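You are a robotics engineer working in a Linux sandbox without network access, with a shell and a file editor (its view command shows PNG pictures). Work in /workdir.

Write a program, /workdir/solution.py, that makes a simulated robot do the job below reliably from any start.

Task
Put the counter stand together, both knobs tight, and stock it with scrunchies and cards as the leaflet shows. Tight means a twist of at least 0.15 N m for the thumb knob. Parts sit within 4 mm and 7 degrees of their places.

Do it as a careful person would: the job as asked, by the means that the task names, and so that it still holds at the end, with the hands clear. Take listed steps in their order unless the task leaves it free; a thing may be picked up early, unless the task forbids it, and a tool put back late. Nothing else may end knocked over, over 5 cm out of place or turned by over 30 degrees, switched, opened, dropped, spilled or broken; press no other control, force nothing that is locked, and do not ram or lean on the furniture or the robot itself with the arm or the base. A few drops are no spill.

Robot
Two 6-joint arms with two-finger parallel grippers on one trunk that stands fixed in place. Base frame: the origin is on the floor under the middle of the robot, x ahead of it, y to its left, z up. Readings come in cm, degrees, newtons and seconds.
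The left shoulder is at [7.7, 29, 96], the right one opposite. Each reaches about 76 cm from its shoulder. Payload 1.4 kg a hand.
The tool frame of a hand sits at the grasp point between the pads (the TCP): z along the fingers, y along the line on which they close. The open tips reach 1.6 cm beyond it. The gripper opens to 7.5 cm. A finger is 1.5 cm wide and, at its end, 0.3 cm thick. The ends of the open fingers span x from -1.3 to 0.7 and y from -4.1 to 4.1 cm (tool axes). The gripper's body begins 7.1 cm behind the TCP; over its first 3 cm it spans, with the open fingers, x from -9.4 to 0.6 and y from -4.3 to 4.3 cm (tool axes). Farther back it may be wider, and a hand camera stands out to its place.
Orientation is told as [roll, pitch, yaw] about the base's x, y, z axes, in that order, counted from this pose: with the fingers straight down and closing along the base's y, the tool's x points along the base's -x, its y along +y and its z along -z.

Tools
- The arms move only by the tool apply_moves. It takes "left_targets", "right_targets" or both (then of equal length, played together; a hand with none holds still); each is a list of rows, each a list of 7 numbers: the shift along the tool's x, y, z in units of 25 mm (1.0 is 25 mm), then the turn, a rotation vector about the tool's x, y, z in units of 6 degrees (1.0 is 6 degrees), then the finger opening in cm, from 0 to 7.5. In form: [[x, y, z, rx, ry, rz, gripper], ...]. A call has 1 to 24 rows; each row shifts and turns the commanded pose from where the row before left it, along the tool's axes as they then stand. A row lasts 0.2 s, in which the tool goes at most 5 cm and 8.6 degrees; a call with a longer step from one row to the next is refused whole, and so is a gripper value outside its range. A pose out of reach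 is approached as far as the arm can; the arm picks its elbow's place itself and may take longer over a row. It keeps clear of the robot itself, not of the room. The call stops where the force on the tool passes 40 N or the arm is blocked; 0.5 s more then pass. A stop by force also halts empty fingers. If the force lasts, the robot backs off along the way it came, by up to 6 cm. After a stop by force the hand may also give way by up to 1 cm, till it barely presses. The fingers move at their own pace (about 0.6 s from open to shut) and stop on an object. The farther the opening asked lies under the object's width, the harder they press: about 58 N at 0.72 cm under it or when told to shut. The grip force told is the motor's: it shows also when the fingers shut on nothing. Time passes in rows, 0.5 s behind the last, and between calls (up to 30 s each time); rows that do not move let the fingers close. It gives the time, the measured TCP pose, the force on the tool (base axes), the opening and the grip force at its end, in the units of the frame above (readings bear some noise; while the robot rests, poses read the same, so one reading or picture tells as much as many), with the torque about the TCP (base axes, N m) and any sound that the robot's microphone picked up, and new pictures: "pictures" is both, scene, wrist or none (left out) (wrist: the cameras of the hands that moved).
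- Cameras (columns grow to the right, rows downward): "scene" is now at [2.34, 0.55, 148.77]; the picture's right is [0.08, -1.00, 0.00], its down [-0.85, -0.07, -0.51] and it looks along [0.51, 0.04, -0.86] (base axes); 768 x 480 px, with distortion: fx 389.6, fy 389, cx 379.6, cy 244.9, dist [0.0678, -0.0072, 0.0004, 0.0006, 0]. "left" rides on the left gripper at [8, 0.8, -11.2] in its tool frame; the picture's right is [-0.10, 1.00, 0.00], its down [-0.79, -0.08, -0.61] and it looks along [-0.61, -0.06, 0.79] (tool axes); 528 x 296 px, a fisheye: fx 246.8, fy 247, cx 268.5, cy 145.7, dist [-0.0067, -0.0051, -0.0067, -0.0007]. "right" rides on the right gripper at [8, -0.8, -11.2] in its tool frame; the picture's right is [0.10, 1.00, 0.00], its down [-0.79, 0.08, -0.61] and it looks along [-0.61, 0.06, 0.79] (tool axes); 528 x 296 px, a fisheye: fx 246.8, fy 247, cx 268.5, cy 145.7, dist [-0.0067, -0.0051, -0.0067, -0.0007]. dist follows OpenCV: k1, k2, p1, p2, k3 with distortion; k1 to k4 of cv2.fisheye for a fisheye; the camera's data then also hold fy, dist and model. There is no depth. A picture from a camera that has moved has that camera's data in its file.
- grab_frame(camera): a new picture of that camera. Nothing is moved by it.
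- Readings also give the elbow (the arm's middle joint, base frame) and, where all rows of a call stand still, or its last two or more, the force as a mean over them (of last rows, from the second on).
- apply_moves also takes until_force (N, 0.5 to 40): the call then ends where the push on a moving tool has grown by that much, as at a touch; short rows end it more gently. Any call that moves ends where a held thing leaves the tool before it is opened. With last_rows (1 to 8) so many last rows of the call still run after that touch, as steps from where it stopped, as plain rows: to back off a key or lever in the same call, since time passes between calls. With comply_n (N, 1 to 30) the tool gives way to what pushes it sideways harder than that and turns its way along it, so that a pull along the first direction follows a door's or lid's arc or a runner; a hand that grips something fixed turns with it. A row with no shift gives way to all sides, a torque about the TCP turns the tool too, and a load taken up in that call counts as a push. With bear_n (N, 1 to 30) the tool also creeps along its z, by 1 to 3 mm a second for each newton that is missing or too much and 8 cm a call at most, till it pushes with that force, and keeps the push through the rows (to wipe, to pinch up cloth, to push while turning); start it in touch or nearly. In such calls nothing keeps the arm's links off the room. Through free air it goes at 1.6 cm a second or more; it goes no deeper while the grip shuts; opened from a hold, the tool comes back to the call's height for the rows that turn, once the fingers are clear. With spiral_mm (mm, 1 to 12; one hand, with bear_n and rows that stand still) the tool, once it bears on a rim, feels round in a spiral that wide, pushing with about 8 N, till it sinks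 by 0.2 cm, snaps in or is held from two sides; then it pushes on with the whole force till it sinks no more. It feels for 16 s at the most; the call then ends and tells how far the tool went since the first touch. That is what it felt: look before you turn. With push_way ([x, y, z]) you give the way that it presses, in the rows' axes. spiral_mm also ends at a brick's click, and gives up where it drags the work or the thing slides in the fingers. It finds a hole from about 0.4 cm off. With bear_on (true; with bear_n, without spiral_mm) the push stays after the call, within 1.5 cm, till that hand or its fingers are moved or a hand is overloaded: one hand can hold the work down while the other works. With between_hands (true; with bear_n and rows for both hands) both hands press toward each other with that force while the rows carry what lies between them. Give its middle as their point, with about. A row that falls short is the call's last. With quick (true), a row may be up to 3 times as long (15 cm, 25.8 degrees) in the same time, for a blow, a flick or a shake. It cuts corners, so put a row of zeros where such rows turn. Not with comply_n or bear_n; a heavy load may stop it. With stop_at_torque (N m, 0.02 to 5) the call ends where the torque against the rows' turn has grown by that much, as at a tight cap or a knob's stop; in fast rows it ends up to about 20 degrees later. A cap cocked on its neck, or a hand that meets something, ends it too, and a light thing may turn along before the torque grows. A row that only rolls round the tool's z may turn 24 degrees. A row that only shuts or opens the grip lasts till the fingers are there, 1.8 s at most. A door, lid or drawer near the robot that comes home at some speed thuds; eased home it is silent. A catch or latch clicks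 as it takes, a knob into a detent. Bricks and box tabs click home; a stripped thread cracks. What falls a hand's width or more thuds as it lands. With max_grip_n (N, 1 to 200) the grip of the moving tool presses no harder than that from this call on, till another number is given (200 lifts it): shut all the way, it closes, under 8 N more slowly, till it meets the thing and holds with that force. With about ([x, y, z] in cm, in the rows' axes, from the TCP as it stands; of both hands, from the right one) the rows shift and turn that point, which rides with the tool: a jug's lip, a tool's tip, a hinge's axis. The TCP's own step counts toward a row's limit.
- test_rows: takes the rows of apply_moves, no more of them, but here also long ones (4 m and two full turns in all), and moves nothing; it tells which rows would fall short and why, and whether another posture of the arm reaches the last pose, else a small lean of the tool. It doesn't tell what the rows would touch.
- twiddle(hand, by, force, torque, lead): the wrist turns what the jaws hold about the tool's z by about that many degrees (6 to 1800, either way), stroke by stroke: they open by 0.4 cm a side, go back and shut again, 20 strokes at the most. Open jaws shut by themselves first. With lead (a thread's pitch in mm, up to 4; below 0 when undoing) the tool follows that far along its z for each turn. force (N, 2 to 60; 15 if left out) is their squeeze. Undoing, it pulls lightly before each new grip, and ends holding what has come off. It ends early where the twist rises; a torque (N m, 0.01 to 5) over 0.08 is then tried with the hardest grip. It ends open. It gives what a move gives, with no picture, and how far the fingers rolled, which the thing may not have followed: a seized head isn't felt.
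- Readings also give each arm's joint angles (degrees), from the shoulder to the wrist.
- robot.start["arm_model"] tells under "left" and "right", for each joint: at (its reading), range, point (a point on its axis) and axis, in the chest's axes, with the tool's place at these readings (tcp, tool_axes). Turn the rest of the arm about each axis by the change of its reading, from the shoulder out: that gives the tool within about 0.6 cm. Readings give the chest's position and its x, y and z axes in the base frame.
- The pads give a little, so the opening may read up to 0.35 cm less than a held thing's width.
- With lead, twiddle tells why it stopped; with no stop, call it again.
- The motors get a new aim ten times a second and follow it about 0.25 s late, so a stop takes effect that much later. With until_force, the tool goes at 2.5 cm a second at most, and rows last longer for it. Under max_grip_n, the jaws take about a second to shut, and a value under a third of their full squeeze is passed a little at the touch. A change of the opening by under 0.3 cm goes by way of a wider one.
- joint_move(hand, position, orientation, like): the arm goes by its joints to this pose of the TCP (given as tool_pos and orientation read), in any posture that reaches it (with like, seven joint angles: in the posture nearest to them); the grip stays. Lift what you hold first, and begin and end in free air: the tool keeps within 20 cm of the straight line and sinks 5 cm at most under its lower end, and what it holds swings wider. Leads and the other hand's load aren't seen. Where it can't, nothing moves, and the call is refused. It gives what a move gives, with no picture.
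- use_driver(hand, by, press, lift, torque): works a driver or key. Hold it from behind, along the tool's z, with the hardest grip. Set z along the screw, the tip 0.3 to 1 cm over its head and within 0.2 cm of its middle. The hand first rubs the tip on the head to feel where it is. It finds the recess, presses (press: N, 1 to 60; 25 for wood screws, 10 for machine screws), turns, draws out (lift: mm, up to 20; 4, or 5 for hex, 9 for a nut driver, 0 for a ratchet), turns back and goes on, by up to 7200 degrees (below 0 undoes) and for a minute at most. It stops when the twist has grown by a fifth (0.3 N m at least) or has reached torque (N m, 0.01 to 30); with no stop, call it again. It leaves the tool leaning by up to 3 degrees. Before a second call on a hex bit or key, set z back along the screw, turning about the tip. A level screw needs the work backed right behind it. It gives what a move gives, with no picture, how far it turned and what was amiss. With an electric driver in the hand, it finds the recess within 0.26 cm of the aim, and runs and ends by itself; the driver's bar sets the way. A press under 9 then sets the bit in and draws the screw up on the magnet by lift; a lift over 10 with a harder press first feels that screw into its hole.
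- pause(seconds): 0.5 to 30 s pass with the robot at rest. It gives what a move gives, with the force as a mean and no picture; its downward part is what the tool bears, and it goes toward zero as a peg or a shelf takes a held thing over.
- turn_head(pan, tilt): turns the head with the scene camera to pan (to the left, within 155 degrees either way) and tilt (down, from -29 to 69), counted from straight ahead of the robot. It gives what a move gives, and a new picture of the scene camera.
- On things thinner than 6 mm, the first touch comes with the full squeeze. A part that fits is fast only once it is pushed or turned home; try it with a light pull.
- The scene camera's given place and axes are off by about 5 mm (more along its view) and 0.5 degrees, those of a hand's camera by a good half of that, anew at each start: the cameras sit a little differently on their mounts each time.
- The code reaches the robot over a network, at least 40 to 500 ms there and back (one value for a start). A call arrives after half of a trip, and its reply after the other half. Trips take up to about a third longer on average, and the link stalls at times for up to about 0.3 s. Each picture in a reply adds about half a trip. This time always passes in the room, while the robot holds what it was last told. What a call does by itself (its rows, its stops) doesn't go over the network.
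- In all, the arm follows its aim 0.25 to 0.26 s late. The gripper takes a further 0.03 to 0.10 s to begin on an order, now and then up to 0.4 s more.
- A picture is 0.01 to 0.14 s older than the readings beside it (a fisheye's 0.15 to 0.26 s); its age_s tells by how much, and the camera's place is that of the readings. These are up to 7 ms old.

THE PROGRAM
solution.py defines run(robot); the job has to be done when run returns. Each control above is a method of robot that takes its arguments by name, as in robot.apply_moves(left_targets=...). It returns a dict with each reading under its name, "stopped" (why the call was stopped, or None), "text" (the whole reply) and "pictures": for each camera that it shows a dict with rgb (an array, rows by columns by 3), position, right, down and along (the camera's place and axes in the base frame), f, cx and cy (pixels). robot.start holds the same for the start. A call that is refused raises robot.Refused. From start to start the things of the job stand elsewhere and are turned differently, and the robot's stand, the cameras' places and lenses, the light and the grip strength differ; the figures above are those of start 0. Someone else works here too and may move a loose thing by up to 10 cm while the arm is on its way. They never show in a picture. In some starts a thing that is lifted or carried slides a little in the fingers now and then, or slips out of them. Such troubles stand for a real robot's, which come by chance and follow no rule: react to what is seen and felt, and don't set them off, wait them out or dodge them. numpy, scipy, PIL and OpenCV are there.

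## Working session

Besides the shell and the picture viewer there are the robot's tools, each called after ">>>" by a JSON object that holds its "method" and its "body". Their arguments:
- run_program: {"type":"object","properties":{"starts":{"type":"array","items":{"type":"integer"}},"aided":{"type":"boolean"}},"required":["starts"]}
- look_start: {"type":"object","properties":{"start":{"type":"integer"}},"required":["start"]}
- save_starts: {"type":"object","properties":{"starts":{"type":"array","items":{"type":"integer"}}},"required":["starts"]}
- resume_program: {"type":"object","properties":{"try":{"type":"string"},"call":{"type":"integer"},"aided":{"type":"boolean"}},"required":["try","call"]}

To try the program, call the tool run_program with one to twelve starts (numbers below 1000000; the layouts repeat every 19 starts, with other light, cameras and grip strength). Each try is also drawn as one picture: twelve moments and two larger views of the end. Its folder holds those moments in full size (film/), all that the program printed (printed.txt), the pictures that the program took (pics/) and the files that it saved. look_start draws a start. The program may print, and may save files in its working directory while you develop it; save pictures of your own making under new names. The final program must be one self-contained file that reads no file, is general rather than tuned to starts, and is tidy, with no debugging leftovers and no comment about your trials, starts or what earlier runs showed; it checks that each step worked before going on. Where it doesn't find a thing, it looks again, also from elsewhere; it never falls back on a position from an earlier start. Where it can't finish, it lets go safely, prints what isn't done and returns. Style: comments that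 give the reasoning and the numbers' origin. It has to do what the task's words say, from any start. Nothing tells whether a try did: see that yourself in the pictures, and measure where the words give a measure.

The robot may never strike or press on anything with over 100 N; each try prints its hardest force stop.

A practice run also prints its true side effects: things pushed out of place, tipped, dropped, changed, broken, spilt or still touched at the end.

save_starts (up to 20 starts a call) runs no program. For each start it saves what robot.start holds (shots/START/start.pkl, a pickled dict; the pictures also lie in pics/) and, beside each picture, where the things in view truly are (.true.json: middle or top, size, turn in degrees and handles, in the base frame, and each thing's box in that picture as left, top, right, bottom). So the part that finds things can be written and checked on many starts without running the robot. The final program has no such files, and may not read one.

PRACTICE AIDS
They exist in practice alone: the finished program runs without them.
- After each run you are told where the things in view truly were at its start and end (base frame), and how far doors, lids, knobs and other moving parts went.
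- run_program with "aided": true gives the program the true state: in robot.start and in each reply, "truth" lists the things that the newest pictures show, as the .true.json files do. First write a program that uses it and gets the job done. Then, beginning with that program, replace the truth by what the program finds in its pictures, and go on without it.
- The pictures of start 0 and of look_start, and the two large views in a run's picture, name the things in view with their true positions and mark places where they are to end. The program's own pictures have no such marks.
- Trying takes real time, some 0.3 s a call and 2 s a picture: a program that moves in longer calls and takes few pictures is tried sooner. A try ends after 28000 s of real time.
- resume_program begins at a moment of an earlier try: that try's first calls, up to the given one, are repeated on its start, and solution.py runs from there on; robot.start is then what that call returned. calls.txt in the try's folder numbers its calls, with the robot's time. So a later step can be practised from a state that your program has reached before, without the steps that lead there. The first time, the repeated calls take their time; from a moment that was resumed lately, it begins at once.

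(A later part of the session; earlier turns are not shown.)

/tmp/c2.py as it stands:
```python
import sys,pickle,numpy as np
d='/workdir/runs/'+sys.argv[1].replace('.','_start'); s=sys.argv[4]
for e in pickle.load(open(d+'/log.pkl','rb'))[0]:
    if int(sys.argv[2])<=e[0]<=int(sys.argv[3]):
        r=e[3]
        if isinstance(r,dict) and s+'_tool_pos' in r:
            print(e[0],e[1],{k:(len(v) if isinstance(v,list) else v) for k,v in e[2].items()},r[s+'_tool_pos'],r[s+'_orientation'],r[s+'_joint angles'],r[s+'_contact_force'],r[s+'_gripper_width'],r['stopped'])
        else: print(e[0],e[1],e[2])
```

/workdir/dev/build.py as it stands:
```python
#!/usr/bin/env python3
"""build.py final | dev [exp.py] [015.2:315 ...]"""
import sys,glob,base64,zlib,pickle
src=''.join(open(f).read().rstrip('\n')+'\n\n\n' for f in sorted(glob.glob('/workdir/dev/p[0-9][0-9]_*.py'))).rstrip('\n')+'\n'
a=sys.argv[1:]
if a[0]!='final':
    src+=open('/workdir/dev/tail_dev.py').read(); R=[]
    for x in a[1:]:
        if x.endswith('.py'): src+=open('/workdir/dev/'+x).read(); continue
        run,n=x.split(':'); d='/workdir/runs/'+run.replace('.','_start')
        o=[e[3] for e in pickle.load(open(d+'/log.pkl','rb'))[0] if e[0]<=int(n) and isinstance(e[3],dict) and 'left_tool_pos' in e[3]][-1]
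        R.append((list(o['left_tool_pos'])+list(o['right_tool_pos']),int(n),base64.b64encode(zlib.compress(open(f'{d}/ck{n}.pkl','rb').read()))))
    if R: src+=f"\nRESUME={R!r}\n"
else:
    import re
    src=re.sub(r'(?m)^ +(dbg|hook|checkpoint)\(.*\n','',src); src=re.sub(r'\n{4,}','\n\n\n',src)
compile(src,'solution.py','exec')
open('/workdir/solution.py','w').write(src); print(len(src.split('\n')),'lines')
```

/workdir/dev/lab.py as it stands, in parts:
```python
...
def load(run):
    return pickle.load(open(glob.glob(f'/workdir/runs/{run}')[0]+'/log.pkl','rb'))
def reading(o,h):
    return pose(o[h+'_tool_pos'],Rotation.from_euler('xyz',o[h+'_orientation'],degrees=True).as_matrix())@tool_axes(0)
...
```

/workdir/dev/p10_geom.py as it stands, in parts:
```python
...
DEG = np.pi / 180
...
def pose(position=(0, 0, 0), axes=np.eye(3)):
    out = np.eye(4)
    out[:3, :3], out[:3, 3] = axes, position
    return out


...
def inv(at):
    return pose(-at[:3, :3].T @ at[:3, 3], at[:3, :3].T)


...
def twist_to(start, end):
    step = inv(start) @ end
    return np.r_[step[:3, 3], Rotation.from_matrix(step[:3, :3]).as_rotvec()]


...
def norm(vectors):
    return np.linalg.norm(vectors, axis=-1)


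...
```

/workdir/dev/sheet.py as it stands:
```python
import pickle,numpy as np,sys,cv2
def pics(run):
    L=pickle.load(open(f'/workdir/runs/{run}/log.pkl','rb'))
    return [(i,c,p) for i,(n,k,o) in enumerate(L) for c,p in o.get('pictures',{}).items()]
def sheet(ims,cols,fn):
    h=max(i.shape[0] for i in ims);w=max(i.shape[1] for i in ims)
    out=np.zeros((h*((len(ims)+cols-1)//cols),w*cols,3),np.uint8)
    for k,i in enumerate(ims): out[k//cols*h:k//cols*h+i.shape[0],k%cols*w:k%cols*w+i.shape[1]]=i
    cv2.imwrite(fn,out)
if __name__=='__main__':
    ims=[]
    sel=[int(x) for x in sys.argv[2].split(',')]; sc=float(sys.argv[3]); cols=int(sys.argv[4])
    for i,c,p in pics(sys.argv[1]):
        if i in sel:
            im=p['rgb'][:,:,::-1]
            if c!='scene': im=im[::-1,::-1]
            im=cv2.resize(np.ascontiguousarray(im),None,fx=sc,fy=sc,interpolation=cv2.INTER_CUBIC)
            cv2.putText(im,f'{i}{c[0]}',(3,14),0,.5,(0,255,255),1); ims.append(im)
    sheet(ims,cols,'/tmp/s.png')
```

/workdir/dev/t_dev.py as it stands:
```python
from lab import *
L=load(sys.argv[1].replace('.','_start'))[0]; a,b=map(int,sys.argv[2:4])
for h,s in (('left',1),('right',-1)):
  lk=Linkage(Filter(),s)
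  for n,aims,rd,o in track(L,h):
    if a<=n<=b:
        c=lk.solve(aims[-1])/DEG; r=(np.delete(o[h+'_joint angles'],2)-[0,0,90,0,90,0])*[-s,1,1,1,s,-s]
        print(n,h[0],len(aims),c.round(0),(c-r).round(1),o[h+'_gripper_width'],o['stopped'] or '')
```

```bash
cd /workdir/dev && python3 t_dev.py 049.57 392 416; python3 /tmp/c2.py 049.57 409 412 left | cut -c1-230
```

```text
393 l 11 [-22.  16.  43.   9.  -2.   4.] [-0.1  0.7  0.6 -1.  -0.2 -0.3] 5.59 
394 l 1 [-22.  16.  43.   9.  -2.   4.] [-0.   0.5  0.6 -1.  -0.2 -0.3] 6.77 
395 l 5 [-22.   8.  38.  20.  -2.   4.] [-0.1 -0.6 -0.4  0.1 -0.2 -0.2] 6.77 
397 l 18 [ -5.  74. -53.  34.   5.  -5.] [-0.3 -1.3  4.5 -2.8  0.3 -0.4] 6.17 
401 l 3 [ -5.  73. -51.  32.   5.  -5.] [-0.  -0.1 -0.7  0.4  0.  -0.4] 6.17 
402 l 7 [ -5.  75. -50.  31.   5.  -5.] [-0.3  0.9  0.3 -0.3  0.5 -0.3] 6.17 
403 l 7 [ -5.  76. -50.  31.   6.  -5.] [-0.3  1.2 -1.   0.6  0.5 -0.4] 6.17 
405 l 4 [ -5.  78. -52.  29.   6.  -5.] [-0.  -0.4  3.2 -2.3  0.3 -0.2] 6.17 
406 l 1 [ -5.  78. -52.  29.   6.  -5.] [-0.  -1.   2.8 -1.6  0.  -0.1] 0.01 
407 l 1 [ -5.  78. -52.  29.   6.  -5.] [-0.   0.2  0.4 -0.3  0.  -0.1] 6.06 
408 l 5 [ -5.  74. -55.  36.   6.  -5.] [ 0.1 -1.  -0.5  0.6  0.3 -0.2] 6.06 
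409 l 10 [ -4.  74. -63.  44.   6.  -5.] [-0.  -1.2  0.8 -1.2  0.4 -0.2] 6.06 
410 l 1 [-4. nan nan nan  6. -5.] [ 0.1  nan  nan  nan  0.  -0.1] 6.06 
411 l 19 [ 46.  -8.  13.  80. -21.  62.] [ 0.5 -0.7 -3.1  0.8 -0.5  0.8] 6.06 stopped in row 19 (left hand): the arm was blocked; the commanded pose is now the measured one
413 l 1 [ 45.  -7.  16.  79. -20.  61.] [ 0.1  0.  -1.5  0.1  0.1  0. ] 6.06 
414 l 19 [ -8.  75. -49.  29.   3.  88.] [-0.4  1.3  0.3 -0.1  0.7  0.3] 0.19 
416 l 4 [ -7.  77. -50.  30.   3.  88.] [-0.2  1.   0.  -0.1  0.   0.2] 0.19 
409 apply_moves {'left_targets': 10} [68.25, 26.47, 81.52] [2.3, -34.0, 1.6] [4.4, 74.9, 0.0, 26.6, 44.9, 95.6, 5.0] [8.1, 0.0, -0.8] 6.06 None
410 joint_move {'hand': 'left', 'position': 3, 'orientation': 3} [67.93, 26.41, 81.27] [2.4, -33.0, 1.4] [4.5, 75.6, 0.0, 25.2, 46.4, 95.6, 4.9] [-1.8, -0.3, 0.3] 6.06 None
411 apply_moves {'left_targets': 19} [23.61, 44.63, 99.98] [-7.9, -18.8, -15.3] [-45.0, -7.0, 0.0, 105.8, 78.9, 69.8, -61.2] [-2.0, -1.7, -5.6] 6.06 stopped in row 19 (left hand): the arm was blocked; the commanded pose is now the
412 grab_frame {'camera': 'scene'}
```

```bash
cd /workdir/dev && cat > t_settle.py <<'E'
from lab import *
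R=[]
for d in sorted(glob.glob('/workdir/runs/049*')):
    run=d.split('/')[-1]; L=load(run)[0]; last={}; br={}
    for n,name,k,o in L:
        if not isinstance(o,dict): continue
        for h in ('left','right'):
            p=(o.get('pictures') or {}).get(h)
            if h+'_tool_pos' in o: last[h]=reading(o,h)
            if p:
                at=pose(p['position'],np.array([p['right'],p['down'],p['along']]).T)
                if h not in br: br[h]=inv(last[h])@at; continue
                now=at@inv(br[h]); t=twist_to(last[h],now); last[h]=now
                R.append((int(run[-2:]),n,norm(t[:3]),norm(t[3:])/DEG))
R=np.array(R); print(len(R)); print(np.percentile(R[:,2:],[50,75,90,95,98,99,99.5],axis=0).T)
print(R[(R[:,2]>.25)|(R[:,3]>.6)])
E
OMP_NUM_THREADS=1 python3 t_settle.py
```

```text
1802
[[0.08 0.1  0.14 0.16 0.18 0.19 0.21]
 [0.08 0.11 0.14 0.17 0.22 0.25 0.26]]
[[ 57.   399.     0.33   0.23]]
```

```bash
cd /workdir/dev && cat p30_parts.py p40_world.py
```

```text
# ---------------------------------------------------------------- the kit
# Sizes are measured on pictures of the parts. A part's origin is the middle of its
# underside as it stands in the finished stand, x to the back, y to the left, z up.

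TABLE = 74.0
PLINTH_TOP, SOCKET_DEPTH = 2.6, 1.8
UPRIGHT_LENGTH, STUD_TIP, POST_LENGTH = 14.8, 17.2, 8.8
STUD = STUD_TIP - UPRIGHT_LENGTH
RAIL_TOP, RIDGE_TOP, SLOT_FLOOR = 1.6, 2.7, 1.7
HOOK_TIP, HOOK_HEIGHT = -6.6, 0.8
CARD_HEIGHT, CARD_HOLE, CARD_PLAY = 8.5, 6.45, 0.3  # the play is the hole's radius less the hook's
SQUARE_SOCKET, ROUND_SOCKET = (2.8, 11.5), (-1.8, 17.6)  # those on the left; the right ones mirror them
RAIL_SEAT = shift(SQUARE_SOCKET[0], 0, PLINTH_TOP - SOCKET_DEPTH + UPRIGHT_LENGTH)

# From the leaflet: which hook takes which card, and the scrunchies on the left (1) and
# the right (-1) post from the bottom up.
HOOKS = {"red": 7.8, "orange": 2.6, "green": -2.6, "blue": -7.8}
STACKS = {1: ("purple", "pink", "white"), -1: ("teal", "yellow", "white")}

# The rack that the cards come in; they lean back 3 degrees in their slots.
CARD_SLOTS = [shift(x, y, 0.6) @ turn(EY, 3) for x in (-7.75, -1.15) for y in (-4.2, 4.2)]
HEADER_SLOT = shift(7.55, 0, 0.6) @ turn(EY, 3)
FRONT = turn(EY, -90)  # stands a flat drawing up on a part's front, its x upward


def rectangle(xs, ys, z=0.0):
    return [(xs[0], ys[0], z), (xs[1], ys[0], z), (xs[1], ys[1], z), (xs[0], ys[1], z)]


def plinth_shape(colour):
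    shape = box(colour, (-5.5, 5.5), (-21, 21), (0, PLINTH_TOP))
    for side in (-1, 1):
        shape += mark("dark", ring(1.15, PLINTH_TOP, 4) + (SQUARE_SOCKET[0], side * SQUARE_SOCKET[1], 0))
        shape += mark("dark", ring(0.81, PLINTH_TOP) + (ROUND_SOCKET[0], side * ROUND_SOCKET[1], 0))
    return shape


def upright_shape(colour):
    return (box(colour, (-0.77, 0.77), (-0.77, 0.77), (0, UPRIGHT_LENGTH))
            + turned("any", (0.28, UPRIGHT_LENGTH), (0.28, STUD_TIP)))


def rail_shape(colour):
    shape = box(colour, (-1.19, 1.19), (-13.08, 13.08), (0, RAIL_TOP))
    x, y, _ = shape.pieces[:, 0].T
    bare = (x > -1) | (abs(y[:, None] - list(HOOKS.values())).min(1) > 1.4)  # edges that no label covers
    shape = Shape(shape.pieces[bare], shape.colours[bare], shape.solids)
    shape += box(colour, (-0.6, 0.6), (-7.3, 7.3), (1, RIDGE_TOP))
    for side in (-1, 1):
        shape += mark("dark", ring(0.35, RAIL_TOP, 12) + (0, side * SQUARE_SOCKET[1], 0))
    for label, y in HOOKS.items():
        shape += mark(label, rectangle((-1.25, -0.78), (y - 1.39, y + 1.39), RAIL_TOP))
        shape += mark(label, rectangle((0.2, RAIL_TOP), (y - 1.39, y + 1.39), 1.25)).placed(FRONT)
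        shape += box(None, (HOOK_TIP, -1.2), (y - 0.2, y + 0.2), (HOOK_HEIGHT - 0.2, HOOK_HEIGHT + 0.2))
    return shape


def knob_shape(colour):
    return turned(colour, (1.23, 0.6), (1.23, 1.75), (1.12, 1.9)) + turned(colour, (0.6, 0), (0.6, 0.7))


def card_shape(colour):
    face = mark("any", ring(0.5, 0.1) + (CARD_HOLE, 0, 0)) + mark("any", rectangle((0.3, 5.5), (-1.95, 1.95), 0.1))
    return box(colour, (-0.1, 0.1), (-2.2, 2.2), (0, CARD_HEIGHT)) + face.placed(FRONT)


def rest(tip_over=0, lift=0.0):
    """A way to lie on the table: tipped over backwards by so many degrees."""
    return shift(z=lift) @ turn(EY, tip_over)


# For each kind: its shape from its colour, and its ways to lie.
KINDS = {
    "plinth": (plinth_shape, [rest()]),
    "rack": (lambda colour: box(colour, (-10.38, 10.38), (-7.95, 7.95), (0, 1.8)), [rest()]),
    "rail": (rail_shape, [rest()]),
    "upright": (upright_shape, [rest(90, 0.8)]),
    "post": (lambda colour: turned(colour, (0.79, 0), (0.79, 8.25), (0.5, 8.7)), [rest(), rest(90, 0.8)]),
    "scrunchie": (lambda colour: turned(colour, (2.2, 0), (2.7, 0.45), (2.7, 0.95), (2.2, 1.4)), [rest()]),
    "knob": (knob_shape, [rest(), rest(90, 1.2), rest(50, 0.5)]),
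    "header": (lambda colour: box(colour, (-0.1, 0.1), (-7, 7), (0, 6)), [rest(90, 0.1)]),
    "card": (card_shape, [rest(90, 0.4)]),  # its two faces are alike; it lies on its hair ties
}


# ---------------------------------------------------------------- what is where
# One Kalman filter holds the poses of all things together with the errors of the arms
# and cameras. Every outline that is fitted in any picture improves them all, so the
# arms calibrate themselves, and two cameras on one part give its pose in depth too.

class Filter:
    def __init__(self):
        self.nodes = []
        self.doubt = np.zeros((240, 240))

    def enrol(self, node, doubt):
        """Gives a node six places in the state, and returns them."""
        slot = slice(6 * len(self.nodes), 6 * len(self.nodes) + 6)
        self.nodes.append((node, slot))
        self.doubt[slot, slot] = doubt
        return slot

    def observe(self, view, node, shape, cover, rough=0.0, jolt=None, strays=()):
        """Fits the node's shape in the view and, if it is there, learns from that.

        `jolt` is the covariance of a move that the node may have made unnoticed, and `strays` are
        poses farther off that it may have got into. Either is believed only if it matches clearly better.
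        """
        view.at, guess = view.camera.at, node.at
        rates = node.rates() - twist_map(inv(view.at) @ guess) @ view.camera.rates()
        # Blur and shading shift a whole outline by some tenths of a millimetre, and swell it
        # by as much, which looks like being nearer.
        size, eye = norm(np.ptp(shape.corners(), axis=0)), np.r_[(inv(guess) @ view.at)[:3, 3], 0, 0, 0]
        bias = 0.001 * norm(eye) + rough / 3
        doubt = (rates @ self.doubt @ rates.T + spread(bias, 1.5 * bias / size / DEG)
                 + np.outer(eye, eye) * (0.004 * norm(eye) / size) ** 2)
        fit = Fit(view, shape, guess, doubt, cover, rough)
        if jolt is not None and fit.due > 5 and (strays or not fit.good):
            for at in strays:  # just so much that the farthest of them is no surprise
                jolt = jolt + np.outer(twist_to(guess, at), twist_to(guess, at)) / (9 * len(strays))
            other = Fit(view, shape, guess, doubt + jolt, cover, rough, strays)
            bar = fit.match * (fit.surprise < 30)
            better = other.match > bar + 0.15
            if size > 16:  # the ends of a long thing are only a small share of its outline
                better = other.match > max(bar, 0.75) and other.score > 1.04 * fit.score * fit.good + 4
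            if other.good and (better or not strays):
                fit, doubt = other, doubt + jolt
                node.loosen(jolt)
        if fit.good:
            gain = self.doubt @ rates.T @ fit.stiffness
            self.doubt -= gain @ (doubt - fit.doubt) @ gain.T
            self.doubt = (self.doubt + self.doubt.T) / 2
            for each, slot in self.nodes:
                each.nudge(gain[slot] @ twist_to(guess, fit.at))
            view.at = view.camera.at
        return fit


class Node:
    """A frame of uncertain pose `local` on a parent frame, or in the room."""

    def __init__(self, belief, parent, local, doubt):
        self.belief, self.parent, self.local = belief, parent, local
        self.slot = belief.enrol(self, doubt)

    @property
    def at(self):
        return self.parent.at @ self.local if self.parent else self.local

    def rates(self):
        """The frame's twist for a unit change of each number of the state."""
        out = twist_map(self.local) @ self.parent.rates() if self.parent else np.zeros((6, len(self.belief.doubt)))
        out[:, self.slot] += np.eye(6)
        return out

    def nudge(self, twist):
        self.local = moved(self.local, twist)

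    def loosen(self, doubt, keep=1.0):
        self.belief.doubt[self.slot] *= keep
        self.belief.doubt[:, self.slot] *= keep
        self.belief.doubt[self.slot, self.slot] += doubt

    def attach(self, parent, local, doubt):
        self.parent, self.local = parent, local
        self.loosen(doubt, keep=0.0)


class Numbers:
    """Six plain unknowns of the filter."""

    def __init__(self, belief, values, deviations):
        self.values = np.array(values, float)
        self.slot = belief.enrol(self, np.diag(np.square(deviations)))

    def nudge(self, change):
        self.values += change


def level_spread(at, cm, degrees, up=0.02, tilt=0.1):
    """Covariance for a pose that may slide and turn on a level surface."""
    axes = twist_map(pose(axes=at[:3, :3]))
    return axes @ spread((cm, cm, up), (tilt, tilt, degrees)) @ axes.T


class Thing(Node):
    """A part. Its state is "lost", "loose" (on the table or in the rack), "held" or "home"."""

    def __init__(self, belief, kind, colour):
        super().__init__(belief, None, np.eye(4), spread(0, 0))
        self.kind, self.colour, self.state, self.fallen = kind, colour, "lost", False
        draw, self.rests = KINDS[kind]
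        self.coloured, self.plain = draw(colour), draw("foreign")
        self.middle = self.shape.solids[0][1].min(0) + np.ptp(self.shape.solids[0][1], axis=0) / 2
        self.rough = 0.2 if kind == "scrunchie" else 0.0
        self.round = kind in ("post", "scrunchie", "knob")
        skin = np.r_[self.shape.corners(), self.shape.pieces[:, 0]]
        self.skin = skin[np.unique(np.rint(skin / 1.5), axis=0, return_index=True)[1]]

    def __str__(self):
        return f"{self.colour} {self.kind}"

    @property
    def shape(self):
        """A card that lies flat may mirror the light, and then it looks white."""
        return self.plain if self.kind == "card" and not self.parent else self.coloured

    @property
    def centre(self):
        return put(self.at, self.middle)

    def sliding(self, at, cm, degrees, up=0.02, tilt=0.1):
        """level_spread about the thing's middle; a round thing's spin does not matter."""
        back = twist_map(shift(*-self.middle))
        doubt = back @ level_spread(at, cm, degrees, up, tilt) @ back.T
        if self.round:
            doubt[5] = doubt[:, 5] = 0
        return doubt + spread(0, 0)

    def jolt(self, cm, degrees):
        """Covariance of a move that the thing is free to make."""
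        if self.state == "held":  # it slides and swings in the plane of the pads
            doubt = twist_map(self.local) @ spread((cm, 0.02, cm), (0.3, degrees, 0.3)) @ twist_map(self.local).T
        elif self.parent and self.kind != "rail":  # the rail stays level as the uprights sway under it
            doubt = spread(cm / 2, degrees)
        else:
            return self.sliding(self.at, cm, degrees)
        if self.round:
            doubt[5] = doubt[:, 5] = 0
        return doubt + spread(0, 0)

    def strays(self, camera):
        """Poses that a fit would not find by itself. What has slid along its sides still matches with them."""
        held, lying = self.state == "held", not self.parent and self.at[2, 2] < 0.5
        if self.kind == "upright" and held and camera.parent is self.parent:
            return []  # the hand that holds it sees neither end well
        if self.kind == "rail" and (held or not self.parent):
            return [self.at @ shift(y=cm) for cm in np.arange(-10.2, 10.3, 0.6)]
        if self.kind in ("upright", "post", "card") and lying or self.kind == "upright" and held:
            return [self.at @ shift(z=cm) for cm in np.arange(-self.middle[2], self.middle[2], 0.45)]
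        if held:
            return [shift(z=-cm) @ self.at for cm in np.arange(0.45, 3, 0.45)]
        if self.kind == "card" and self.parent and self.parent.kind == "rail":  # its hole lets it twist by 56 degrees
            return [self.at @ turn(EZ, twist) for twist in range(-56, 57, 14)]
        return []


class Plan:
    """A view laid flat on the table, CELL cm to a cell, to search for things from scratch."""

    CELL = 0.4
    GRID = np.dstack(np.meshgrid(np.arange(12, 88, CELL), np.arange(-76, 86, CELL)))

    def __init__(self, view, cover, table, level=TABLE):
        self.view, self.cover, self.level = view, cover, level
        self.on_table = table.gap(np.insert(self.GRID, 2, level, 2).reshape(-1, 3)).reshape(self.GRID.shape[:2]) < -1.5
        self.unknown = view.hidden.copy()
        coarse = np.dstack(np.meshgrid(*(np.arange(0.5, n, 2) for n in view.hidden.shape[::-1])))
        eye = view.at[:3, 3]
        ground = view.on_level(coarse, level + 0.3)
        covered = np.zeros(coarse.shape[:2], np.uint8)
        rays = unit(ground - eye)
        for planes, corners in cover.solids:
            towards = unit(corners.mean(0) - eye)
            near = rays @ towards >= (unit(corners - eye) @ towards).min()
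            covered[near] |= Shape(solids=[(planes, corners)]).entry(eye, ground[near]) < 1
        self.unknown |= cv2.dilate(cv2.resize(covered, self.unknown.shape[::-1]), disc(1))
        self.levels = {}

    def flat(self, image, height):
        if height not in self.levels:
            self.levels[height] = self.view.project(np.insert(self.GRID, 2, self.level + height, 2))
        # The top of a tall thing may show in front of a thing that is already known.
        unsure = np.maximum(0.35, 0.8 * image * (height > 3))
        return sample(np.where(self.unknown, unsure, image), self.levels[height])

    def candidates(self, thing, lying, count):
        """Poses at which the thing's footprint is of its colour and the rim round it is not."""
        corners = put(lying, thing.shape.solids[0][1])
        middle, top = put(lying, thing.middle) * (1, 1, 0), corners[:, 2].max()
        # What shows the colour at all heights of the thing is its footprint, free of parallax.
        image = self.view.colour("foreign" if thing.kind == "card" else thing.colour)
        if thing.kind == "rack":  # the cards hide much of its wood
            image = (image + 1 - self.view.colour("table")) / 2
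        heights = ((0.4, 0.6) if thing.kind in ("scrunchie", "knob") else (0.6, 1.0) if thing.colour == "white"
                   else (0.18, 0.5, 0.85))
        print_ = np.min([self.flat(image, round(top * part, 1)) for part in heights], 0)
        radius = int(norm((corners - middle)[:, :2]).max() / self.CELL) + 5
        yaws = [0] if thing.round and lying[2, 2] > 0.5 else range(-90, 90, 5)
        scores = []
        for yaw in yaws:
            outline = put(turn(EZ, yaw), corners - middle)[:, :2] / self.CELL + radius
            inner = np.zeros((2 * radius + 1,) * 2, np.float32)
            cv2.fillConvexPoly(inner, cv2.convexHull(np.rint(outline * 16).astype(np.int32)), 1, shift=4)
            rim = cv2.dilate(inner, disc(3)) - cv2.dilate(inner, disc(1))
            if thing.rough:  # a ring: its hole counts as rim
                cv2.circle(inner, (radius, radius), 3, 0, -1)
                cv2.circle(rim, (radius, radius), 2, 4, -1)
            inner = cv2.GaussianBlur(inner, (3, 3), 0) ** 4
            scores.append(cv2.filter2D(print_, -1, inner / inner.sum() - rim / rim.sum()))
        best = np.max(scores, 0) * self.on_table
        for _ in range(count):
            cell = np.unravel_index(best.argmax(), best.shape)
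            if best[cell] < (0.4 if thing.kind == "card" else 0.28):
                return
            yaw = yaws[np.argmax([score[cell] for score in scores])]
            for flip in (0,) if len(yaws) == 1 or thing.kind == "rack" else (0, 180):
                yield best[cell], shift(*self.GRID[cell], self.level) @ turn(EZ, yaw + flip) @ shift(*-middle) @ lying
            best[norm(self.GRID - self.GRID[cell]) < radius * self.CELL / 2] = 0

    def find(self, thing):
        """The best fit of the thing anywhere on the table, or None."""
        found = []
        for rank, lying in enumerate(thing.rests if thing.fallen else thing.rests[:1]):
            for score, guess in self.candidates(thing, lying, 4):
                doubt = thing.sliding(guess, 0.6, 2, tilt=6 if thing.fallen else 0.1)
                fit = Fit(self.view, thing.shape, guess, doubt, self.cover, thing.rough)
                if fit.match > 0.5 and fit.due > 5 and self.cover.gap(put(fit.at, [thing.middle]))[0] > 0:
                    found.append((score + fit.match + 0.3 * (end_evidence(self.view, thing, fit.at) - rank), fit))
        return max(found, key=lambda pair: pair[0])[1] if found else None


def end_evidence(view, thing, at):
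    """How much the marks that tell a thing's ends apart speak for this pose, from 0 to 1."""
    def look(image, points):
        return sample(image, view.project(put(at, points))[None])[0]

    if thing.kind == "upright":  # the stud is darker than what lies beside it
        light = look(view.light, [(0, y, z) for y in (0, -0.9, 0.9) for z in (15.9, 16.3, 16.7)])
        return np.clip((light[3:].mean() - light[:3].mean()) / 0.3, 0, 1)
    if thing.kind == "rail":
        return np.mean([look(view.colour(label), [(-1.1, y + dy, RAIL_TOP) for dy in (-0.6, 0, 0.6)]).max()
                        for label, y in HOOKS.items()])
    if thing.kind == "card":  # so are the two hair ties
        light = look(view.light, [(0, y, z + dz) for dz in (0, -0.7, 0.7) for y in (-1.2, 1.2) for z in (2.5, 4.0)])
        return np.clip((light[4:].mean() - light[:4].mean()) / 0.2, 0, 1)
    if thing.kind == "plinth":
        return look(view.colour("dark"), [(x, side * y, PLINTH_TOP) for x, y in (SQUARE_SOCKET, ROUND_SOCKET)
                                          for side in (-1, 1)]).mean()
    return 0.0


def largest_patch(mask):
    _, labels, stats, _ = cv2.connectedComponentsWithStats(mask.astype(np.uint8))
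    return labels == 1 + stats[1:, 4].argmax() if len(stats) > 1 else labels > 0


def find_table(view):
    """The space over the table top, and the wall that runs close along its left edge."""
    green = cv2.morphologyEx((view.colour("table") > 0.7).astype(np.uint8), cv2.MORPH_OPEN, disc(2))
    green &= largest_patch(cv2.dilate(green, disc(15)))  # things may cut the green in two
    points = view.on_level(np.argwhere(green)[::3, ::-1], TABLE)
    bounds = {yaw: np.percentile(put(turn(EZ, -yaw), points), [0.2, 99.8], axis=0).T for yaw in range(-12, 13)}
    yaw = min(bounds, key=lambda yaw: np.ptp(bounds[yaw][0]))
    xs, ys = bounds[yaw][0] - (0, 4), bounds[yaw][1]  # the strip along the back wall is out of reach anyway
    return [box(None, *sides, (0, 200)).placed(turn(EZ, yaw)) for sides in ((xs, ys), ((-50, 150), (ys[1], 200)))]


def find_leaflet(view, table):
    """A solid round the leaflet: the widest pale patch on the table, leaning back from its foot."""
    plan = Plan(view, Shape(), table)
    pale = (view.light > view.table_light - 0.1) & (norm(view.chroma - np.float32((0.21, 0.06))) < 0.11)
    pale = cv2.morphologyEx((plan.flat(pale.astype(np.float32), 0) > 0.5).astype(np.uint8), cv2.MORPH_CLOSE, disc(2))
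    points = plan.GRID[largest_patch(pale * plan.on_table)]
    foot = cv2.convexHull(points[points[:, 0] < points[:, 0].min() + 12].astype(np.float32))[:, 0]
    foot = cv2.approxPolyDP(foot, 0.5, True)[:, 0]
    # It is 28 cm high and leans back by more than 12 cm.
    return solid(None, [(x + back, y, TABLE + up) for x, y in foot for back, up in ((0, 0), (12, 28), (20, 0))])
```

```bash
cd /workdir/dev && cat p20_vision.py; cat lint.py; ./build.py final; python3 lint.py; awk 'length>125' ../solution.py | wc -l
```

```text
# ---------------------------------------------------------------- pictures
# A colour is the pair log(R/G), log(B/G) less that of the table top in the same
# picture, which takes out shade and colour cast. Each class is a line between two
# such pairs (its paler and its deeper look) and a tolerance round that line.
COLOURS = {
    "table": ((0.03, 0.02), (-0.07, -0.04), 0.07),
    "white": ((0.15, 0.07), (0.22, 0.13), 0.07),
    "warm": ((0.22, 0.08), (0.31, 0.0), 0.06),  # white in the light that the plinth throws back
    "wood": ((0.33, -0.23), (0.61, -0.62), 0.14),
    "pink": ((0.68, 0.33), (1.25, 0.62), 0.19),
    "purple": ((0.52, 0.80), (0.80, 1.30), 0.24),
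    "teal": ((-0.45, 0.10), (-2.50, 0.18), 0.19),
    "yellow": ((0.36, -0.90), (0.50, -2.60), 0.19),
    "red": ((1.10, 0.0), (2.50, 0.20), 0.26),
    "orange": ((0.76, -0.45), (1.05, -1.15), 0.19),
    "green": ((-0.32, -0.38), (-1.20, -1.20), 0.24),
    "blue": ((-0.05, 0.42), (-0.80, 0.90), 0.24),
}


def off_colour(chroma, name):
    """How far colours are from a class, in units of its tolerance."""
    pale, deep, tolerance = (np.float32(value) for value in COLOURS[name])
    line = deep - pale
    part = np.clip((chroma - pale) @ line / (line @ line), 0, 1)
    return norm(chroma - pale - part[..., None] * line) / tolerance


def sample(image, pixels):
    """Bilinear look-up; pixels has the shape (rows, columns, 2)."""
    return cv2.remap(image, pixels.astype(np.float32), None, cv2.INTER_LINEAR,
                     borderMode=cv2.BORDER_REPLICATE)


def disc(radius):
    return cv2.getStructuringElement(cv2.MORPH_ELLIPSE, (2 * radius + 1,) * 2)


class View:
    """A picture, its lens, and the pose `at` of its camera (axes: right, down, along)."""

    def __init__(self, picture):
        self.rgb = picture["rgb"].astype(np.float32)
        axes = np.c_[picture["right"], picture["down"], picture["along"]]
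        self.at = pose(picture["position"], Rotation.from_matrix(axes).as_matrix())
        self.focal = np.array([picture["f"], picture["fy"]])
        self.centre = np.array([picture["cx"], picture["cy"]])
        self.dist = np.array(picture["dist"], float)
        self.fisheye = picture["model"] == "fisheye"
        self.hidden = np.ones(self.rgb.shape[:2], np.uint8)
        self.hidden[3:-3, 3:-3] = 0
        if self.fisheye:  # its picture is a circle as wide as the frame
            rows, columns = np.indices(self.hidden.shape)
            self.hidden[np.hypot(columns - self.centre[0], rows - self.centre[1]) > 255] = 1
        self.soft = cv2.GaussianBlur(self.rgb, (0, 0), 0.7)
        logs = np.log(self.soft + 3)
        self.light = np.log(self.soft.mean(2) + 3)
        chroma = logs[..., ::2] - logs[..., 1:2]
        table = np.array([-0.18, -0.15], np.float32)
        for reach in (0.14, 0.07):
            near = (norm(chroma - table) < reach) & (self.soft[..., 1] > 50)
            if near.sum() > 500:
                table = np.median(chroma[near], 0)
        self.chroma = chroma - table
        self.table_light = np.percentile(self.light[near], 75) if near.any() else np.log(130)
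        self.cache = {}

    def colour(self, name):
        """How well each pixel fits a class, from 0 to 1."""
        if name not in self.cache:
            if name == "any":
                out = np.ones_like(self.light)
            elif name == "foreign":  # unlike anything that it may lie on
                out = 1 - np.maximum(self.colour("table"), self.colour("wood"))
            elif name == "black":  # the fingers
                out = (self.table_light - 0.45 - self.light) / 0.3
            elif name == "dark":  # darker than all round it, as a hole is
                around = cv2.morphologyEx(self.light, cv2.MORPH_CLOSE, np.ones((31, 31)))
                out = (around - self.light) / 0.5 - 0.3
            else:
                out = 2 - 1.5 * off_colour(self.chroma, name)
                # The grippers are as colourless as the white parts, but far darker.
                dimmest = -0.95 if name in ("white", "warm") else -2.0
                out = np.minimum(out, (self.light - self.table_light - dimmest) / 0.25)
                if name == "white":  # burnt-out white has lost the picture's colour cast
                    glare = (self.light - min(self.table_light + 0.15, np.log(200))) / 0.15
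                    glare = np.minimum(glare, 3 - norm(self.chroma - np.float32(COLOURS[name][1])) / 0.06)
                    out = np.max([out, self.colour("warm"), glare], 0)
            self.cache[name] = np.clip(out, 0, 1).astype(np.float32)
        return self.cache[name]

    def slope(self, name, blur):
        """Gradient of a blurred class, scaled so that a clean border gives 1."""
        if (name, blur) not in self.cache:
            image = self.light if name == "light" else self.colour(name)
            down, right = np.gradient(cv2.GaussianBlur(image, (0, 0), blur))
            self.cache[name, blur] = np.dstack([right, down]) * np.float32(2.5 * blur)
        return self.cache[name, blur]

    def lens(self, points):
        """Pixels of points given in the camera's axes."""
        k = self.dist
        if self.fisheye:
            off = np.arctan2(norm(points[..., :2]), points[..., 2])[..., None]
            flat = unit(points[..., :2]) * off * np.polyval([*k[::-1], 1], np.minimum(off, 1.3) ** 2)
        else:
            flat = np.clip(points[..., :2] / np.maximum(points[..., 2:], 1e-3), -2, 2)
            square = (flat ** 2).sum(-1, keepdims=True)
            skew = k[[3, 2]]
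            flat = flat * (np.polyval([k[4], k[1], k[0], 1], square) + 2 * (flat @ skew)[..., None]) + square * skew
        return flat * self.focal + self.centre

    def project(self, points):
        return self.lens(put(inv(self.at), points))

    def rays(self, pixels):
        flat = goal = (np.asarray(pixels, float) - self.centre) / self.focal
        for _ in range(8):  # the distortion is mild, so plain iteration undoes it
            off = norm(flat)[..., None]
            ray = np.concatenate([unit(flat) * np.sin(off), np.cos(off)] if self.fisheye
                                 else [flat, np.ones_like(off)], -1)
            flat = flat + goal - (self.lens(ray) - self.centre) / self.focal
        return unit(ray) @ self.at[:3, :3].T

    def on_level(self, pixels, height):
        rays = self.rays(pixels)
        return self.at[:3, 3] + rays * (height - self.at[2, 3]) / np.minimum(rays[..., 2:], -1e-3)

    def shows(self, pixels):
        columns, rows = np.clip(np.rint(pixels), 0, np.array(self.hidden.shape[::-1]) - 1).astype(int).T
        return self.hidden[rows, columns] == 0


# ---------------------------------------------------------------- shapes

class Shape:
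    """Convex solids and flat marks, kept as short pieces of edge.

    A piece is a row of five vectors: its middle, its extent, the normals of the two
    faces that meet there, and a direction that points out of the coloured area.
    """

    def __init__(self, pieces=np.zeros((0, 5, 3)), colours=(), solids=()):
        self.pieces, self.colours, self.solids = np.array(pieces), np.array(colours, "U8"), list(solids)

    def __add__(self, other):
        return Shape(np.r_[self.pieces, other.pieces], np.r_[self.colours, other.colours],
                     self.solids + other.solids)

    def placed(self, at):
        pieces = self.pieces @ at[:3, :3].T
        pieces[:, 0] += at[:3, 3]
        back = inv(at)
        return Shape(pieces, self.colours, [(planes @ back, put(at, corners)) for planes, corners in self.solids])

    def bulk(self, at=np.eye(4)):
        """The solids alone, placed."""
        return Shape(solids=self.solids).placed(at)

    def corners(self):
        return np.concatenate([corners for _, corners in self.solids])

    def near(self, points, margin):
        """The solids that come within a margin of the points' bounding box."""
        low, high = points.min(0) - margin, points.max(0) + margin
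        return Shape(solids=[(planes, corners) for planes, corners in self.solids
                             if (corners.max(0) > low).all() and (corners.min(0) < high).all()])

    def entry(self, eye, points):
        """Where rays from eye through points first enter a solid; 1 is at the point."""
        first = np.full(len(points), np.inf)
        for planes, _ in self.solids:
            rate = planes[:, :3] @ (points - eye).T + 1e-12
            cut = -(planes[:, :3] @ eye + planes[:, 3])[:, None] / rate
            enter = np.where(rate < 0, cut, 0).max(0)
            hit = (enter > 0) & (enter < np.where(rate > 0, cut, np.inf).min(0))
            first[hit] = np.minimum(first, enter)[hit]
        return first

    def gap(self, points):
        """A lower bound of each point's distance from the solids."""
        gaps = [(planes[:, :3] @ points.T + planes[:, 3:]).max(0) for planes, _ in self.solids]
        return np.min(gaps + [np.full(len(points), np.inf)], 0)


def cut_up(start, end, *vectors):
    count = int(np.ceil(norm(end - start) / 0.35))
    return [[start + (end - start) * (i + 0.5) / count, (end - start) / count, *vectors] for i in range(count)]


def solid(colour, corners):
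    """The convex hull of the corners; with no colour it only hides and blocks."""
    hull = ConvexHull(corners)
    pieces = []
    for face, neighbours in enumerate(hull.neighbors if colour else ()):
        for corner, other in enumerate(neighbours):
            a, b = hull.equations[[face, other], :3]
            if face < other and a @ b < 0.9999:
                pieces += cut_up(*hull.points[np.delete(hull.simplices[face], corner)], a, b, unit(a + b))
    return Shape(np.reshape(pieces, (-1, 5, 3)), [colour] * len(pieces),
                 [(np.unique(hull.equations.round(6), axis=0), hull.points[hull.vertices])])


def box(colour, xs, ys, zs):
    return solid(colour, list(itertools.product(xs, ys, zs)))


def ring(radius, height=0.0, count=20):
    angles = (np.arange(count) + 0.5) * 2 * np.pi / count
    return np.c_[radius * np.cos(angles), radius * np.sin(angles), np.full(count, height)]


def turned(colour, *profile):
    """A round solid from (radius, height) pairs."""
    return solid(colour, np.concatenate([ring(*pair) for pair in profile]))


def mark(colour, corners, normal=EZ):
    """A hole or a label on a face; the corners go anticlockwise round the normal."""
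    corners = np.array(corners, float)
    pieces = []
    for start, end in zip(corners, np.roll(corners, -1, 0)):
        pieces += cut_up(start, end, normal, normal, unit(np.cross(end - start, normal)))
    return Shape(pieces, [colour] * len(pieces))


# ---------------------------------------------------------------- fitting shapes to pictures

class Outline:
    """The pieces of a shape's edge that a view should show, and how they move with a twist."""

    def __init__(self, view, shape, at, cover):
        self.view = view
        to_camera = inv(view.at) @ at
        eye = inv(to_camera)[:3, 3]
        middle, extent, face_a, face_b, out = shape.pieces.transpose(1, 0, 2)
        sight = unit(eye - middle)
        a, b = (sight * face_a).sum(1), (sight * face_b).sum(1)
        flat = (face_a == face_b).all(1)
        # Light comes from above: a bar's top shows against its own dim sides, and a white
        # side that is only a few pixels high takes on the colour of the table.
        brighter = (face_a - face_b) @ at[2, :3]
        square = abs((face_a * face_b).sum(1)) < 0.1
        lit = np.isin(shape.colours, ("white", "wood")) & square & (abs(brighter) > 0.7)
        crease = lit & (a > 0) & (b > 0)
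        sliver = lit & (shape.colours == "white") & (np.where((a > b)[:, None], face_a, face_b) @ at[2, :3] < 0.3)
        sliver &= np.maximum(a, b) * view.focal[0] < 3.5 * norm(eye - middle)
        sliver |= square & (shape.colours == "pink") & (np.maximum(a, b) < 0.2)  # grazed, the header's letters turn it white
        out = np.where(crease[:, None], (face_b - face_a) * brighter[:, None], out)
        keep = np.where(flat, a > 0.2, (a * b < 0) & ~sliver | crease)
        keep = np.flatnonzero(keep & view.shows(view.lens(put(to_camera, middle))))
        middle, extent, flat = middle[keep], extent[keep], (flat | crease)[keep]
        side = unit(np.cross(extent, sight[keep]))
        side *= np.sign((side * out[keep]).sum(1))[:, None]
        # An outer edge counts only where the shape itself is not behind it.
        clear = shape.entry(eye, middle + 0.06 * side) > np.where(flat, 0.98, 1e9)
        clear &= cover.entry(view.at[:3, 3], put(at, middle)) > 1 - 0.3 / norm(eye - middle)
        for margin in (-0.013, 0.013):  # three pixels either way
            beside = middle + margin * side * norm(eye - middle)[:, None]
            clear &= cover.entry(view.at[:3, 3], put(at, beside)) > 0.97
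        pixels = view.lens(put(to_camera, middle))
        along = (view.lens(put(to_camera, middle + 0.01 * extent)) - pixels) * 100
        normals = unit(along)[:, ::-1] * [1, -1]
        normals *= np.sign(((view.lens(put(to_camera, middle + 0.01 * side)) - pixels) * normals).sum(1))[:, None]
        self.pixels, self.normals, self.points = pixels[clear], normals[clear], middle[clear]
        self.colours = shape.colours[keep][clear]
        self.weights = np.minimum(norm(along[clear]) / 3, 1)  # pieces under 3 px share their evidence
        self.flow = np.stack([view.lens(put(moved(to_camera, step), self.points)) - self.pixels
                              for step in np.eye(6) * 1e-4], -1) * 1e4

    def scores(self, twists, blur):
        """The share of the outline that lies on a border of the right colour, for each twist."""
        total = np.zeros(len(twists))
        thin = 1 + len(self.pixels) // 250
        for name in set(self.colours):
            pick = np.flatnonzero(self.colours == name)[::thin]
            pixels = (self.pixels[pick, :, None] + self.flow[pick] @ twists.T + 0.5).astype(int)
            cells = tuple(np.clip(pixels[:, 1 - i], 0, size - 1) for i, size in enumerate(self.view.light.shape))
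            border, shade = (np.einsum("ntk,nk->nt", self.view.slope(image, blur)[cells], self.normals[pick])
                             for image in (name, "light"))
            # A step in brightness counts a little too: white on a white wall has nothing else.
            total += thin * self.weights[pick] @ np.maximum(-border, np.minimum(2 * abs(shade), 0.4))
        return total / max(self.weights.sum(), 3)

    def edges(self, reach):
        """Per piece: pixels to the likeliest edge, the trust in it, and whether both sides have its colour."""
        steps = np.arange(-reach - 3, reach + 3.1, 0.5)
        line = self.pixels[:, None] + steps[:, None] * self.normals[:, None]
        rgb = sample(self.view.soft, line)
        fits = np.zeros(line.shape[:2])
        for name in set(self.colours):
            fits[self.colours == name] = sample(self.view.colour(name), line[self.colours == name])
        change = norm(rgb[:, 7:-5] - rgb[:, 5:-7])
        contrast = norm(rgb[:, 9:-3] - rgb[:, 3:-9]) / (norm(rgb[:, 6:-6]) + 30)
        inside, outside = np.maximum(fits[:, :-12], fits[:, 3:-9]), fits[:, 12:]
        trust = np.clip(contrast / 0.15 - 0.2, 0, 1) * inside * (1 - 0.6 * outside)
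        before, here, after = change[:, :-2], change[:, 1:-1], change[:, 2:]
        trust = trust[:, 1:-1] * (here >= before) * (here > after)
        best = (trust * (contrast[:, 1:-1] + 0.1) * np.exp(-(steps[7:-7] / reach) ** 2)).argmax(1)
        before, here, after, trust = (v[np.arange(len(best)), best] for v in (before, here, after, trust))
        peak = np.clip((after - before) / (4 * here - 2 * before - 2 * after + 1e-9), -1, 1)
        blended = np.minimum(inside, outside)[:, inside.shape[1] // 2] > 0.3
        return steps[7 + best] + 0.5 * peak, trust, blended


class Fit:
    """The pose `at` of a shape that best explains a view, given a guess and its covariance.

    A random search on blurred colour maps gets within a pixel or two; least squares on
    the sharp edges does the rest. `due` is the length of outline that should show, in
    pieces, and `match` the share of it that was found. `rough` is how far, in cm, a true
    outline may stray from the shape's. `starts` are further poses to try.
    """

    def __init__(self, view, shape, guess, doubt, cover, rough=0.0, starts=()):
        self.view, self.shape, self.guess, self.stiffness = view, shape, guess, np.linalg.inv(doubt)
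        self.cover = cover.near(np.vstack([put(guess, shape.corners()), view.at[:3, 3]]), 2)
        self.at, self.doubt, self.match, self.due = guess, doubt, 0.0, 0.0
        rough *= view.focal[0] / norm(guess[:3, 3] - view.at[:3, 3])
        self.search(doubt)
        results = []
        # The search may settle on a neighbouring edge, so the guess itself gets its chance too.
        for self.at in [self.at] * (self.at is not guess) + [guess, *starts]:
            for reach, slack in ((4, 1.5), (3, 0.8), (2.5, 0.5)):
                self.refine(reach + round(rough), slack + rough, 1 + rough)
            results.append((self.due * (2 * self.match - 1), self.match, self.due, self.at, self.doubt))
            if self.match > 0.75 and not starts:
                break
        self.score, self.match, self.due, self.at, self.doubt = max(results, key=lambda result: result[0])
        away = twist_to(guess, self.at)
        self.surprise = away @ self.stiffness @ away
        self.good = self.due > 5 and self.match > 0.5 and self.surprise < 30

    def search(self, doubt):
        random = np.random.default_rng(0)
        for _ in range(7):
            outline = Outline(self.view, self.shape, self.at, self.cover)
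            if not len(outline.pixels):
                return
            wander = np.sqrt(((outline.flow @ doubt) * outline.flow).sum() / len(outline.pixels))
            if wander < 1.5:
                return
            twists = random.standard_normal((600, 6)) @ np.linalg.cholesky(doubt).T * 1.2
            twists[0] = 0
            score = outline.scores(twists, 1.5 if wander < 7 else 3 if wander < 16 else 6)
            away = twists + twist_to(self.guess, self.at)
            score = score / max(score.max(), 0.4) - 0.004 * ((away @ self.stiffness) * away).sum(1)
            best = twists[np.argsort(-score)[:25]]
            self.at = moved(self.at, best[0])
            doubt = 0.6 * np.cov(best.T) + 0.03 * doubt

    def refine(self, reach, slack, error):
        """One round of matching edges. Neighbours err together, hence a whole pixel of error."""
        outline = Outline(self.view, self.shape, self.at, self.cover)
        if not len(outline.pixels):
            self.match = self.due = 0.0
            return
        offset, trust, blended = outline.edges(reach)
        rate = np.einsum("nk,nki->ni", outline.normals, outline.flow)
        away, step = twist_to(self.guess, self.at), np.zeros(6)
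        for _ in range(6):
            weight = outline.weights * trust / (1 + ((offset - rate @ step) / slack) ** 2) / error ** 2
            self.doubt = np.linalg.inv((rate.T * weight) @ rate + self.stiffness)
            step = self.doubt @ (rate.T @ (weight * offset) - self.stiffness @ away)
        self.at = moved(self.at, step)
        found = (abs(offset - rate @ step) < 1.3 * error) & (trust > 0.15)
        self.due = outline.weights @ np.where(blended & ~found, 0.25, 1)
        self.match = outline.weights @ found / self.due


import ast,builtins,re,collections,symtable
src=open('/workdir/solution.py').read(); t=ast.parse(src)
top=symtable.symtable(src,'s','exec'); G={s.get_name() for s in top.get_symbols() if s.is_assigned() or s.is_imported()}
def walk(tb):
    for s in tb.get_symbols():
        if s.is_global() and s.is_referenced() and s.get_name() not in G and not hasattr(builtins,s.get_name()): print('UNDEFINED',s.get_name(),tb.get_name())
    for c in tb.get_children(): walk(c)
walk(top)
loads=collections.Counter([n.id for n in ast.walk(t) if isinstance(n,ast.Name) and isinstance(n.ctx,ast.Load)]+[n.attr for n in ast.walk(t) if isinstance(n,ast.Attribute) and isinstance(n.ctx,ast.Load)])
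defs={n.name for n in ast.walk(t) if isinstance(n,(ast.FunctionDef,ast.ClassDef))}|G|{n.attr for n in ast.walk(t) if isinstance(n,ast.Attribute) and isinstance(n.ctx,ast.Store)}
print('unused',[d for d in defs if not loads[d] and not d.startswith('__')])
for f in ast.walk(t):
    if isinstance(f,ast.FunctionDef):
        L={n.id for n in ast.walk(f) if isinstance(n,ast.Name) and isinstance(n.ctx,ast.Load)}
        u={n.id for n in ast.walk(f) if isinstance(n,ast.Name) and isinstance(n.ctx,ast.Store)}|{a.arg for a in f.args.args}
        u-=L|{'_','self'}
        if u: print('unused local',f.name,u)
print('long',[i+1 for i,l in enumerate(src.split('\n')) if len(l)>130], len(src.split('\n')))
2397 lines
unused []
long [1488, 1754, 1874, 1882] 2397
9
```

```bash
cd /workdir/dev && awk 'length>122 {print FILENAME": "FNR": "$0}' p[0-9]0_*.py | grep -v "dbg("; awk 'length>120' ../solution.py | wc -l
```

```text
p20_vision.py: 248:         sliver |= square & (shape.colours == "pink") & (np.maximum(a, b) < 0.2)  # grazed, the header's letters turn it white
p50_arm.py: 83:         outward, sideways = cos * wrist[..., 0, :] + sin * wrist[..., 1, :], cos * wrist[..., 1, :] - sin * wrist[..., 0, :]
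p50_arm.py: 352:                 reply = self.rig.call("joint_move", hand=self.side, position=aim[:3, 3].tolist(), orientation=angles.tolist())
p60_rig.py: 91:             if thing.kind in ("plinth", "rack", "rail", "upright") and thing.state in ("loose", "home") and thing not in but:
p60_rig.py: 138:                 stacked = thing.kind == "scrunchie" and thing.parent  # it hardly shows, and is gone only if seen elsewhere
p60_rig.py: 161:             scores = [np.mean([Fit(view, thing.shape, at, thing.sliding(at, 0.2, 4, 0.2), cover).match for view in views[-2:]])
p70_hands.py: 27:     + [Grip(pads((0, 0, 2.4), yaw, tilt, 0.45), 1.2, 2.8, 12, relay=True) for yaw in (-90, 90) for tilt in (0, 25)],  # by its ridge
p70_hands.py: 28:     "header": [Grip(pads((0, y, 5.0), 90, tilt, 1.0), 0.2, 2.2, abs(y) / 3) for y in (0, -3) for tilt in (25, 32, 40, 48)],
p70_hands.py: 200:             tool = pose(ring.centre - short * out - 0.4 * EZ) @ tool_axes(heading(out), tilt, roll) @ shift(0.15, 0, -1.55)
p70_hands.py: 228:             cost, thing = min(((self.ways(thing, thing.at, 4 * EZ).min(), thing) for thing in things), key=lambda pair: pair[0])
p80_job.py: 46:             return [Place(f"{sides[side]} {colour} {kind}", kind, colour, base, shift(socket[0], side * socket[1], height))
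p80_job.py: 57:         self.places += [Place(f"{colour} card", "card", colour, self.rail, shift(-4, HOOKS[colour], HOOK_HEIGHT - CARD_HOLE - CARD_PLAY))
p80_job.py: 181:                 legs[a, b] = track, swept, {thing for thing, skin in zip(loose, skins) if clear and swept.gap(skin).min() < 2}, clear
p80_job.py: 189:             pivots = itertools.product((43, 46), range(-9, 16, 3)) if reversed_ else [goal, (start[0], goal[1]), (goal[0], start[1])]
p80_job.py: 278:                 to_move += [knob for knob in self.all("knob", "loose") if self.outlook(knob, [knob.at], track[-1])[0] == np.inf]
p80_job.py: 325:                 raise Trouble("the rail sits badly in the fingers") if arm.load else self.lose(rail, "has come off the uprights")
p80_job.py: 359:         bend = joints[..., 3] - joints[..., 2] / 4  # the wrist may stop a degree short for every four that the elbow opens
26
```

```bash
cd /workdir/dev && cp ../solution.py /tmp/before.py && awk 'length>120 && length<=122 {print FILENAME": "FNR": "$0}' p[0-9]0_*.py | grep -v "dbg("; cat ed.py
```

```text
p50_arm.py: 114:         return np.transpose([twist_map(inv(frame) @ frames[-1])[:, 3 + axis] for frame, (_, axis) in zip(frames, LINKS)])
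p60_rig.py: 124:             fit = fit or Plan(view, cover, box(None, (-x, x), (-y, y), (-9, 9)).placed(base.at), TABLE + top).find(thing)
p60_rig.py: 139:                 if fit.due > 5 and not fit.good and (not stacked or Plan(view, self.cover(None), self.table).find(thing)):
p80_job.py: 124:             arm.press([leaning(way, lean - (lean + 2) * i / 11, 0, -0.3, 1.5 * np.sin(i * np.pi / 2)) for i in range(12)],
p80_job.py: 207:             rest = sum((thing.shape.bulk(inv(self.plinth.at) @ thing.at) for thing in stand if thing is not peg), Shape())
p80_job.py: 245:         lag = sum(norm((self.handles(arm, peg, track[:count], *style) - arm.at)[:, :3, 3]) for arm, peg, *style in grips)
p80_job.py: 338:                     arm.press([over(-0.1, 0.2 * way) for way in ring(1, count=8)[:, :2]], -force * EZ, rail.local[:3, 3])
p80_job.py: 543:                 way = [(8, inset) for inset in np.linspace(0.8, -0.2, 8)] + [(slant, -0.2) for slant in range(7, -1, -1)]
p80_job.py: 627:             if place.thing is thing or place is self.next_place() and place.takes(thing) and thing.rough and thing.fallen:
import glob
def sub(old,new,count=1):
    hits=[f for f in sorted(glob.glob('/workdir/dev/p[0-9][0-9]_*.py')) if old in open(f).read()]
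    assert len(hits)==1 and (count==0 or open(hits[0]).read().count(old)==count),(hits,old[:80])
    s=open(hits[0]).read(); open(hits[0],'w').write(s.replace(old,new))
def func(name,new,cls=None):
    """replaces a def or class (by name) with new text"""
    import ast
    hits=[]
    for f in sorted(glob.glob('/workdir/dev/p[0-9][0-9]_*.py')):
        t=ast.parse(open(f).read())
        for top in t.body:
            for n in [top]+(top.body if isinstance(top,ast.ClassDef) else []):
                if getattr(n,'name',None)==name and (cls is None or getattr(top,'name',None)==cls): hits.append((f,min([n.lineno]+[d.lineno for d in n.decorator_list]),n.end_lineno))
    assert len(hits)==1,(name,hits)
    f,a,b=hits[0]; L=open(f).read().split('\n')
    L[a-1:b+(new=='')]=new.strip('\n').split('\n') if new else []; open(f,'w').write('\n'.join(L))
```

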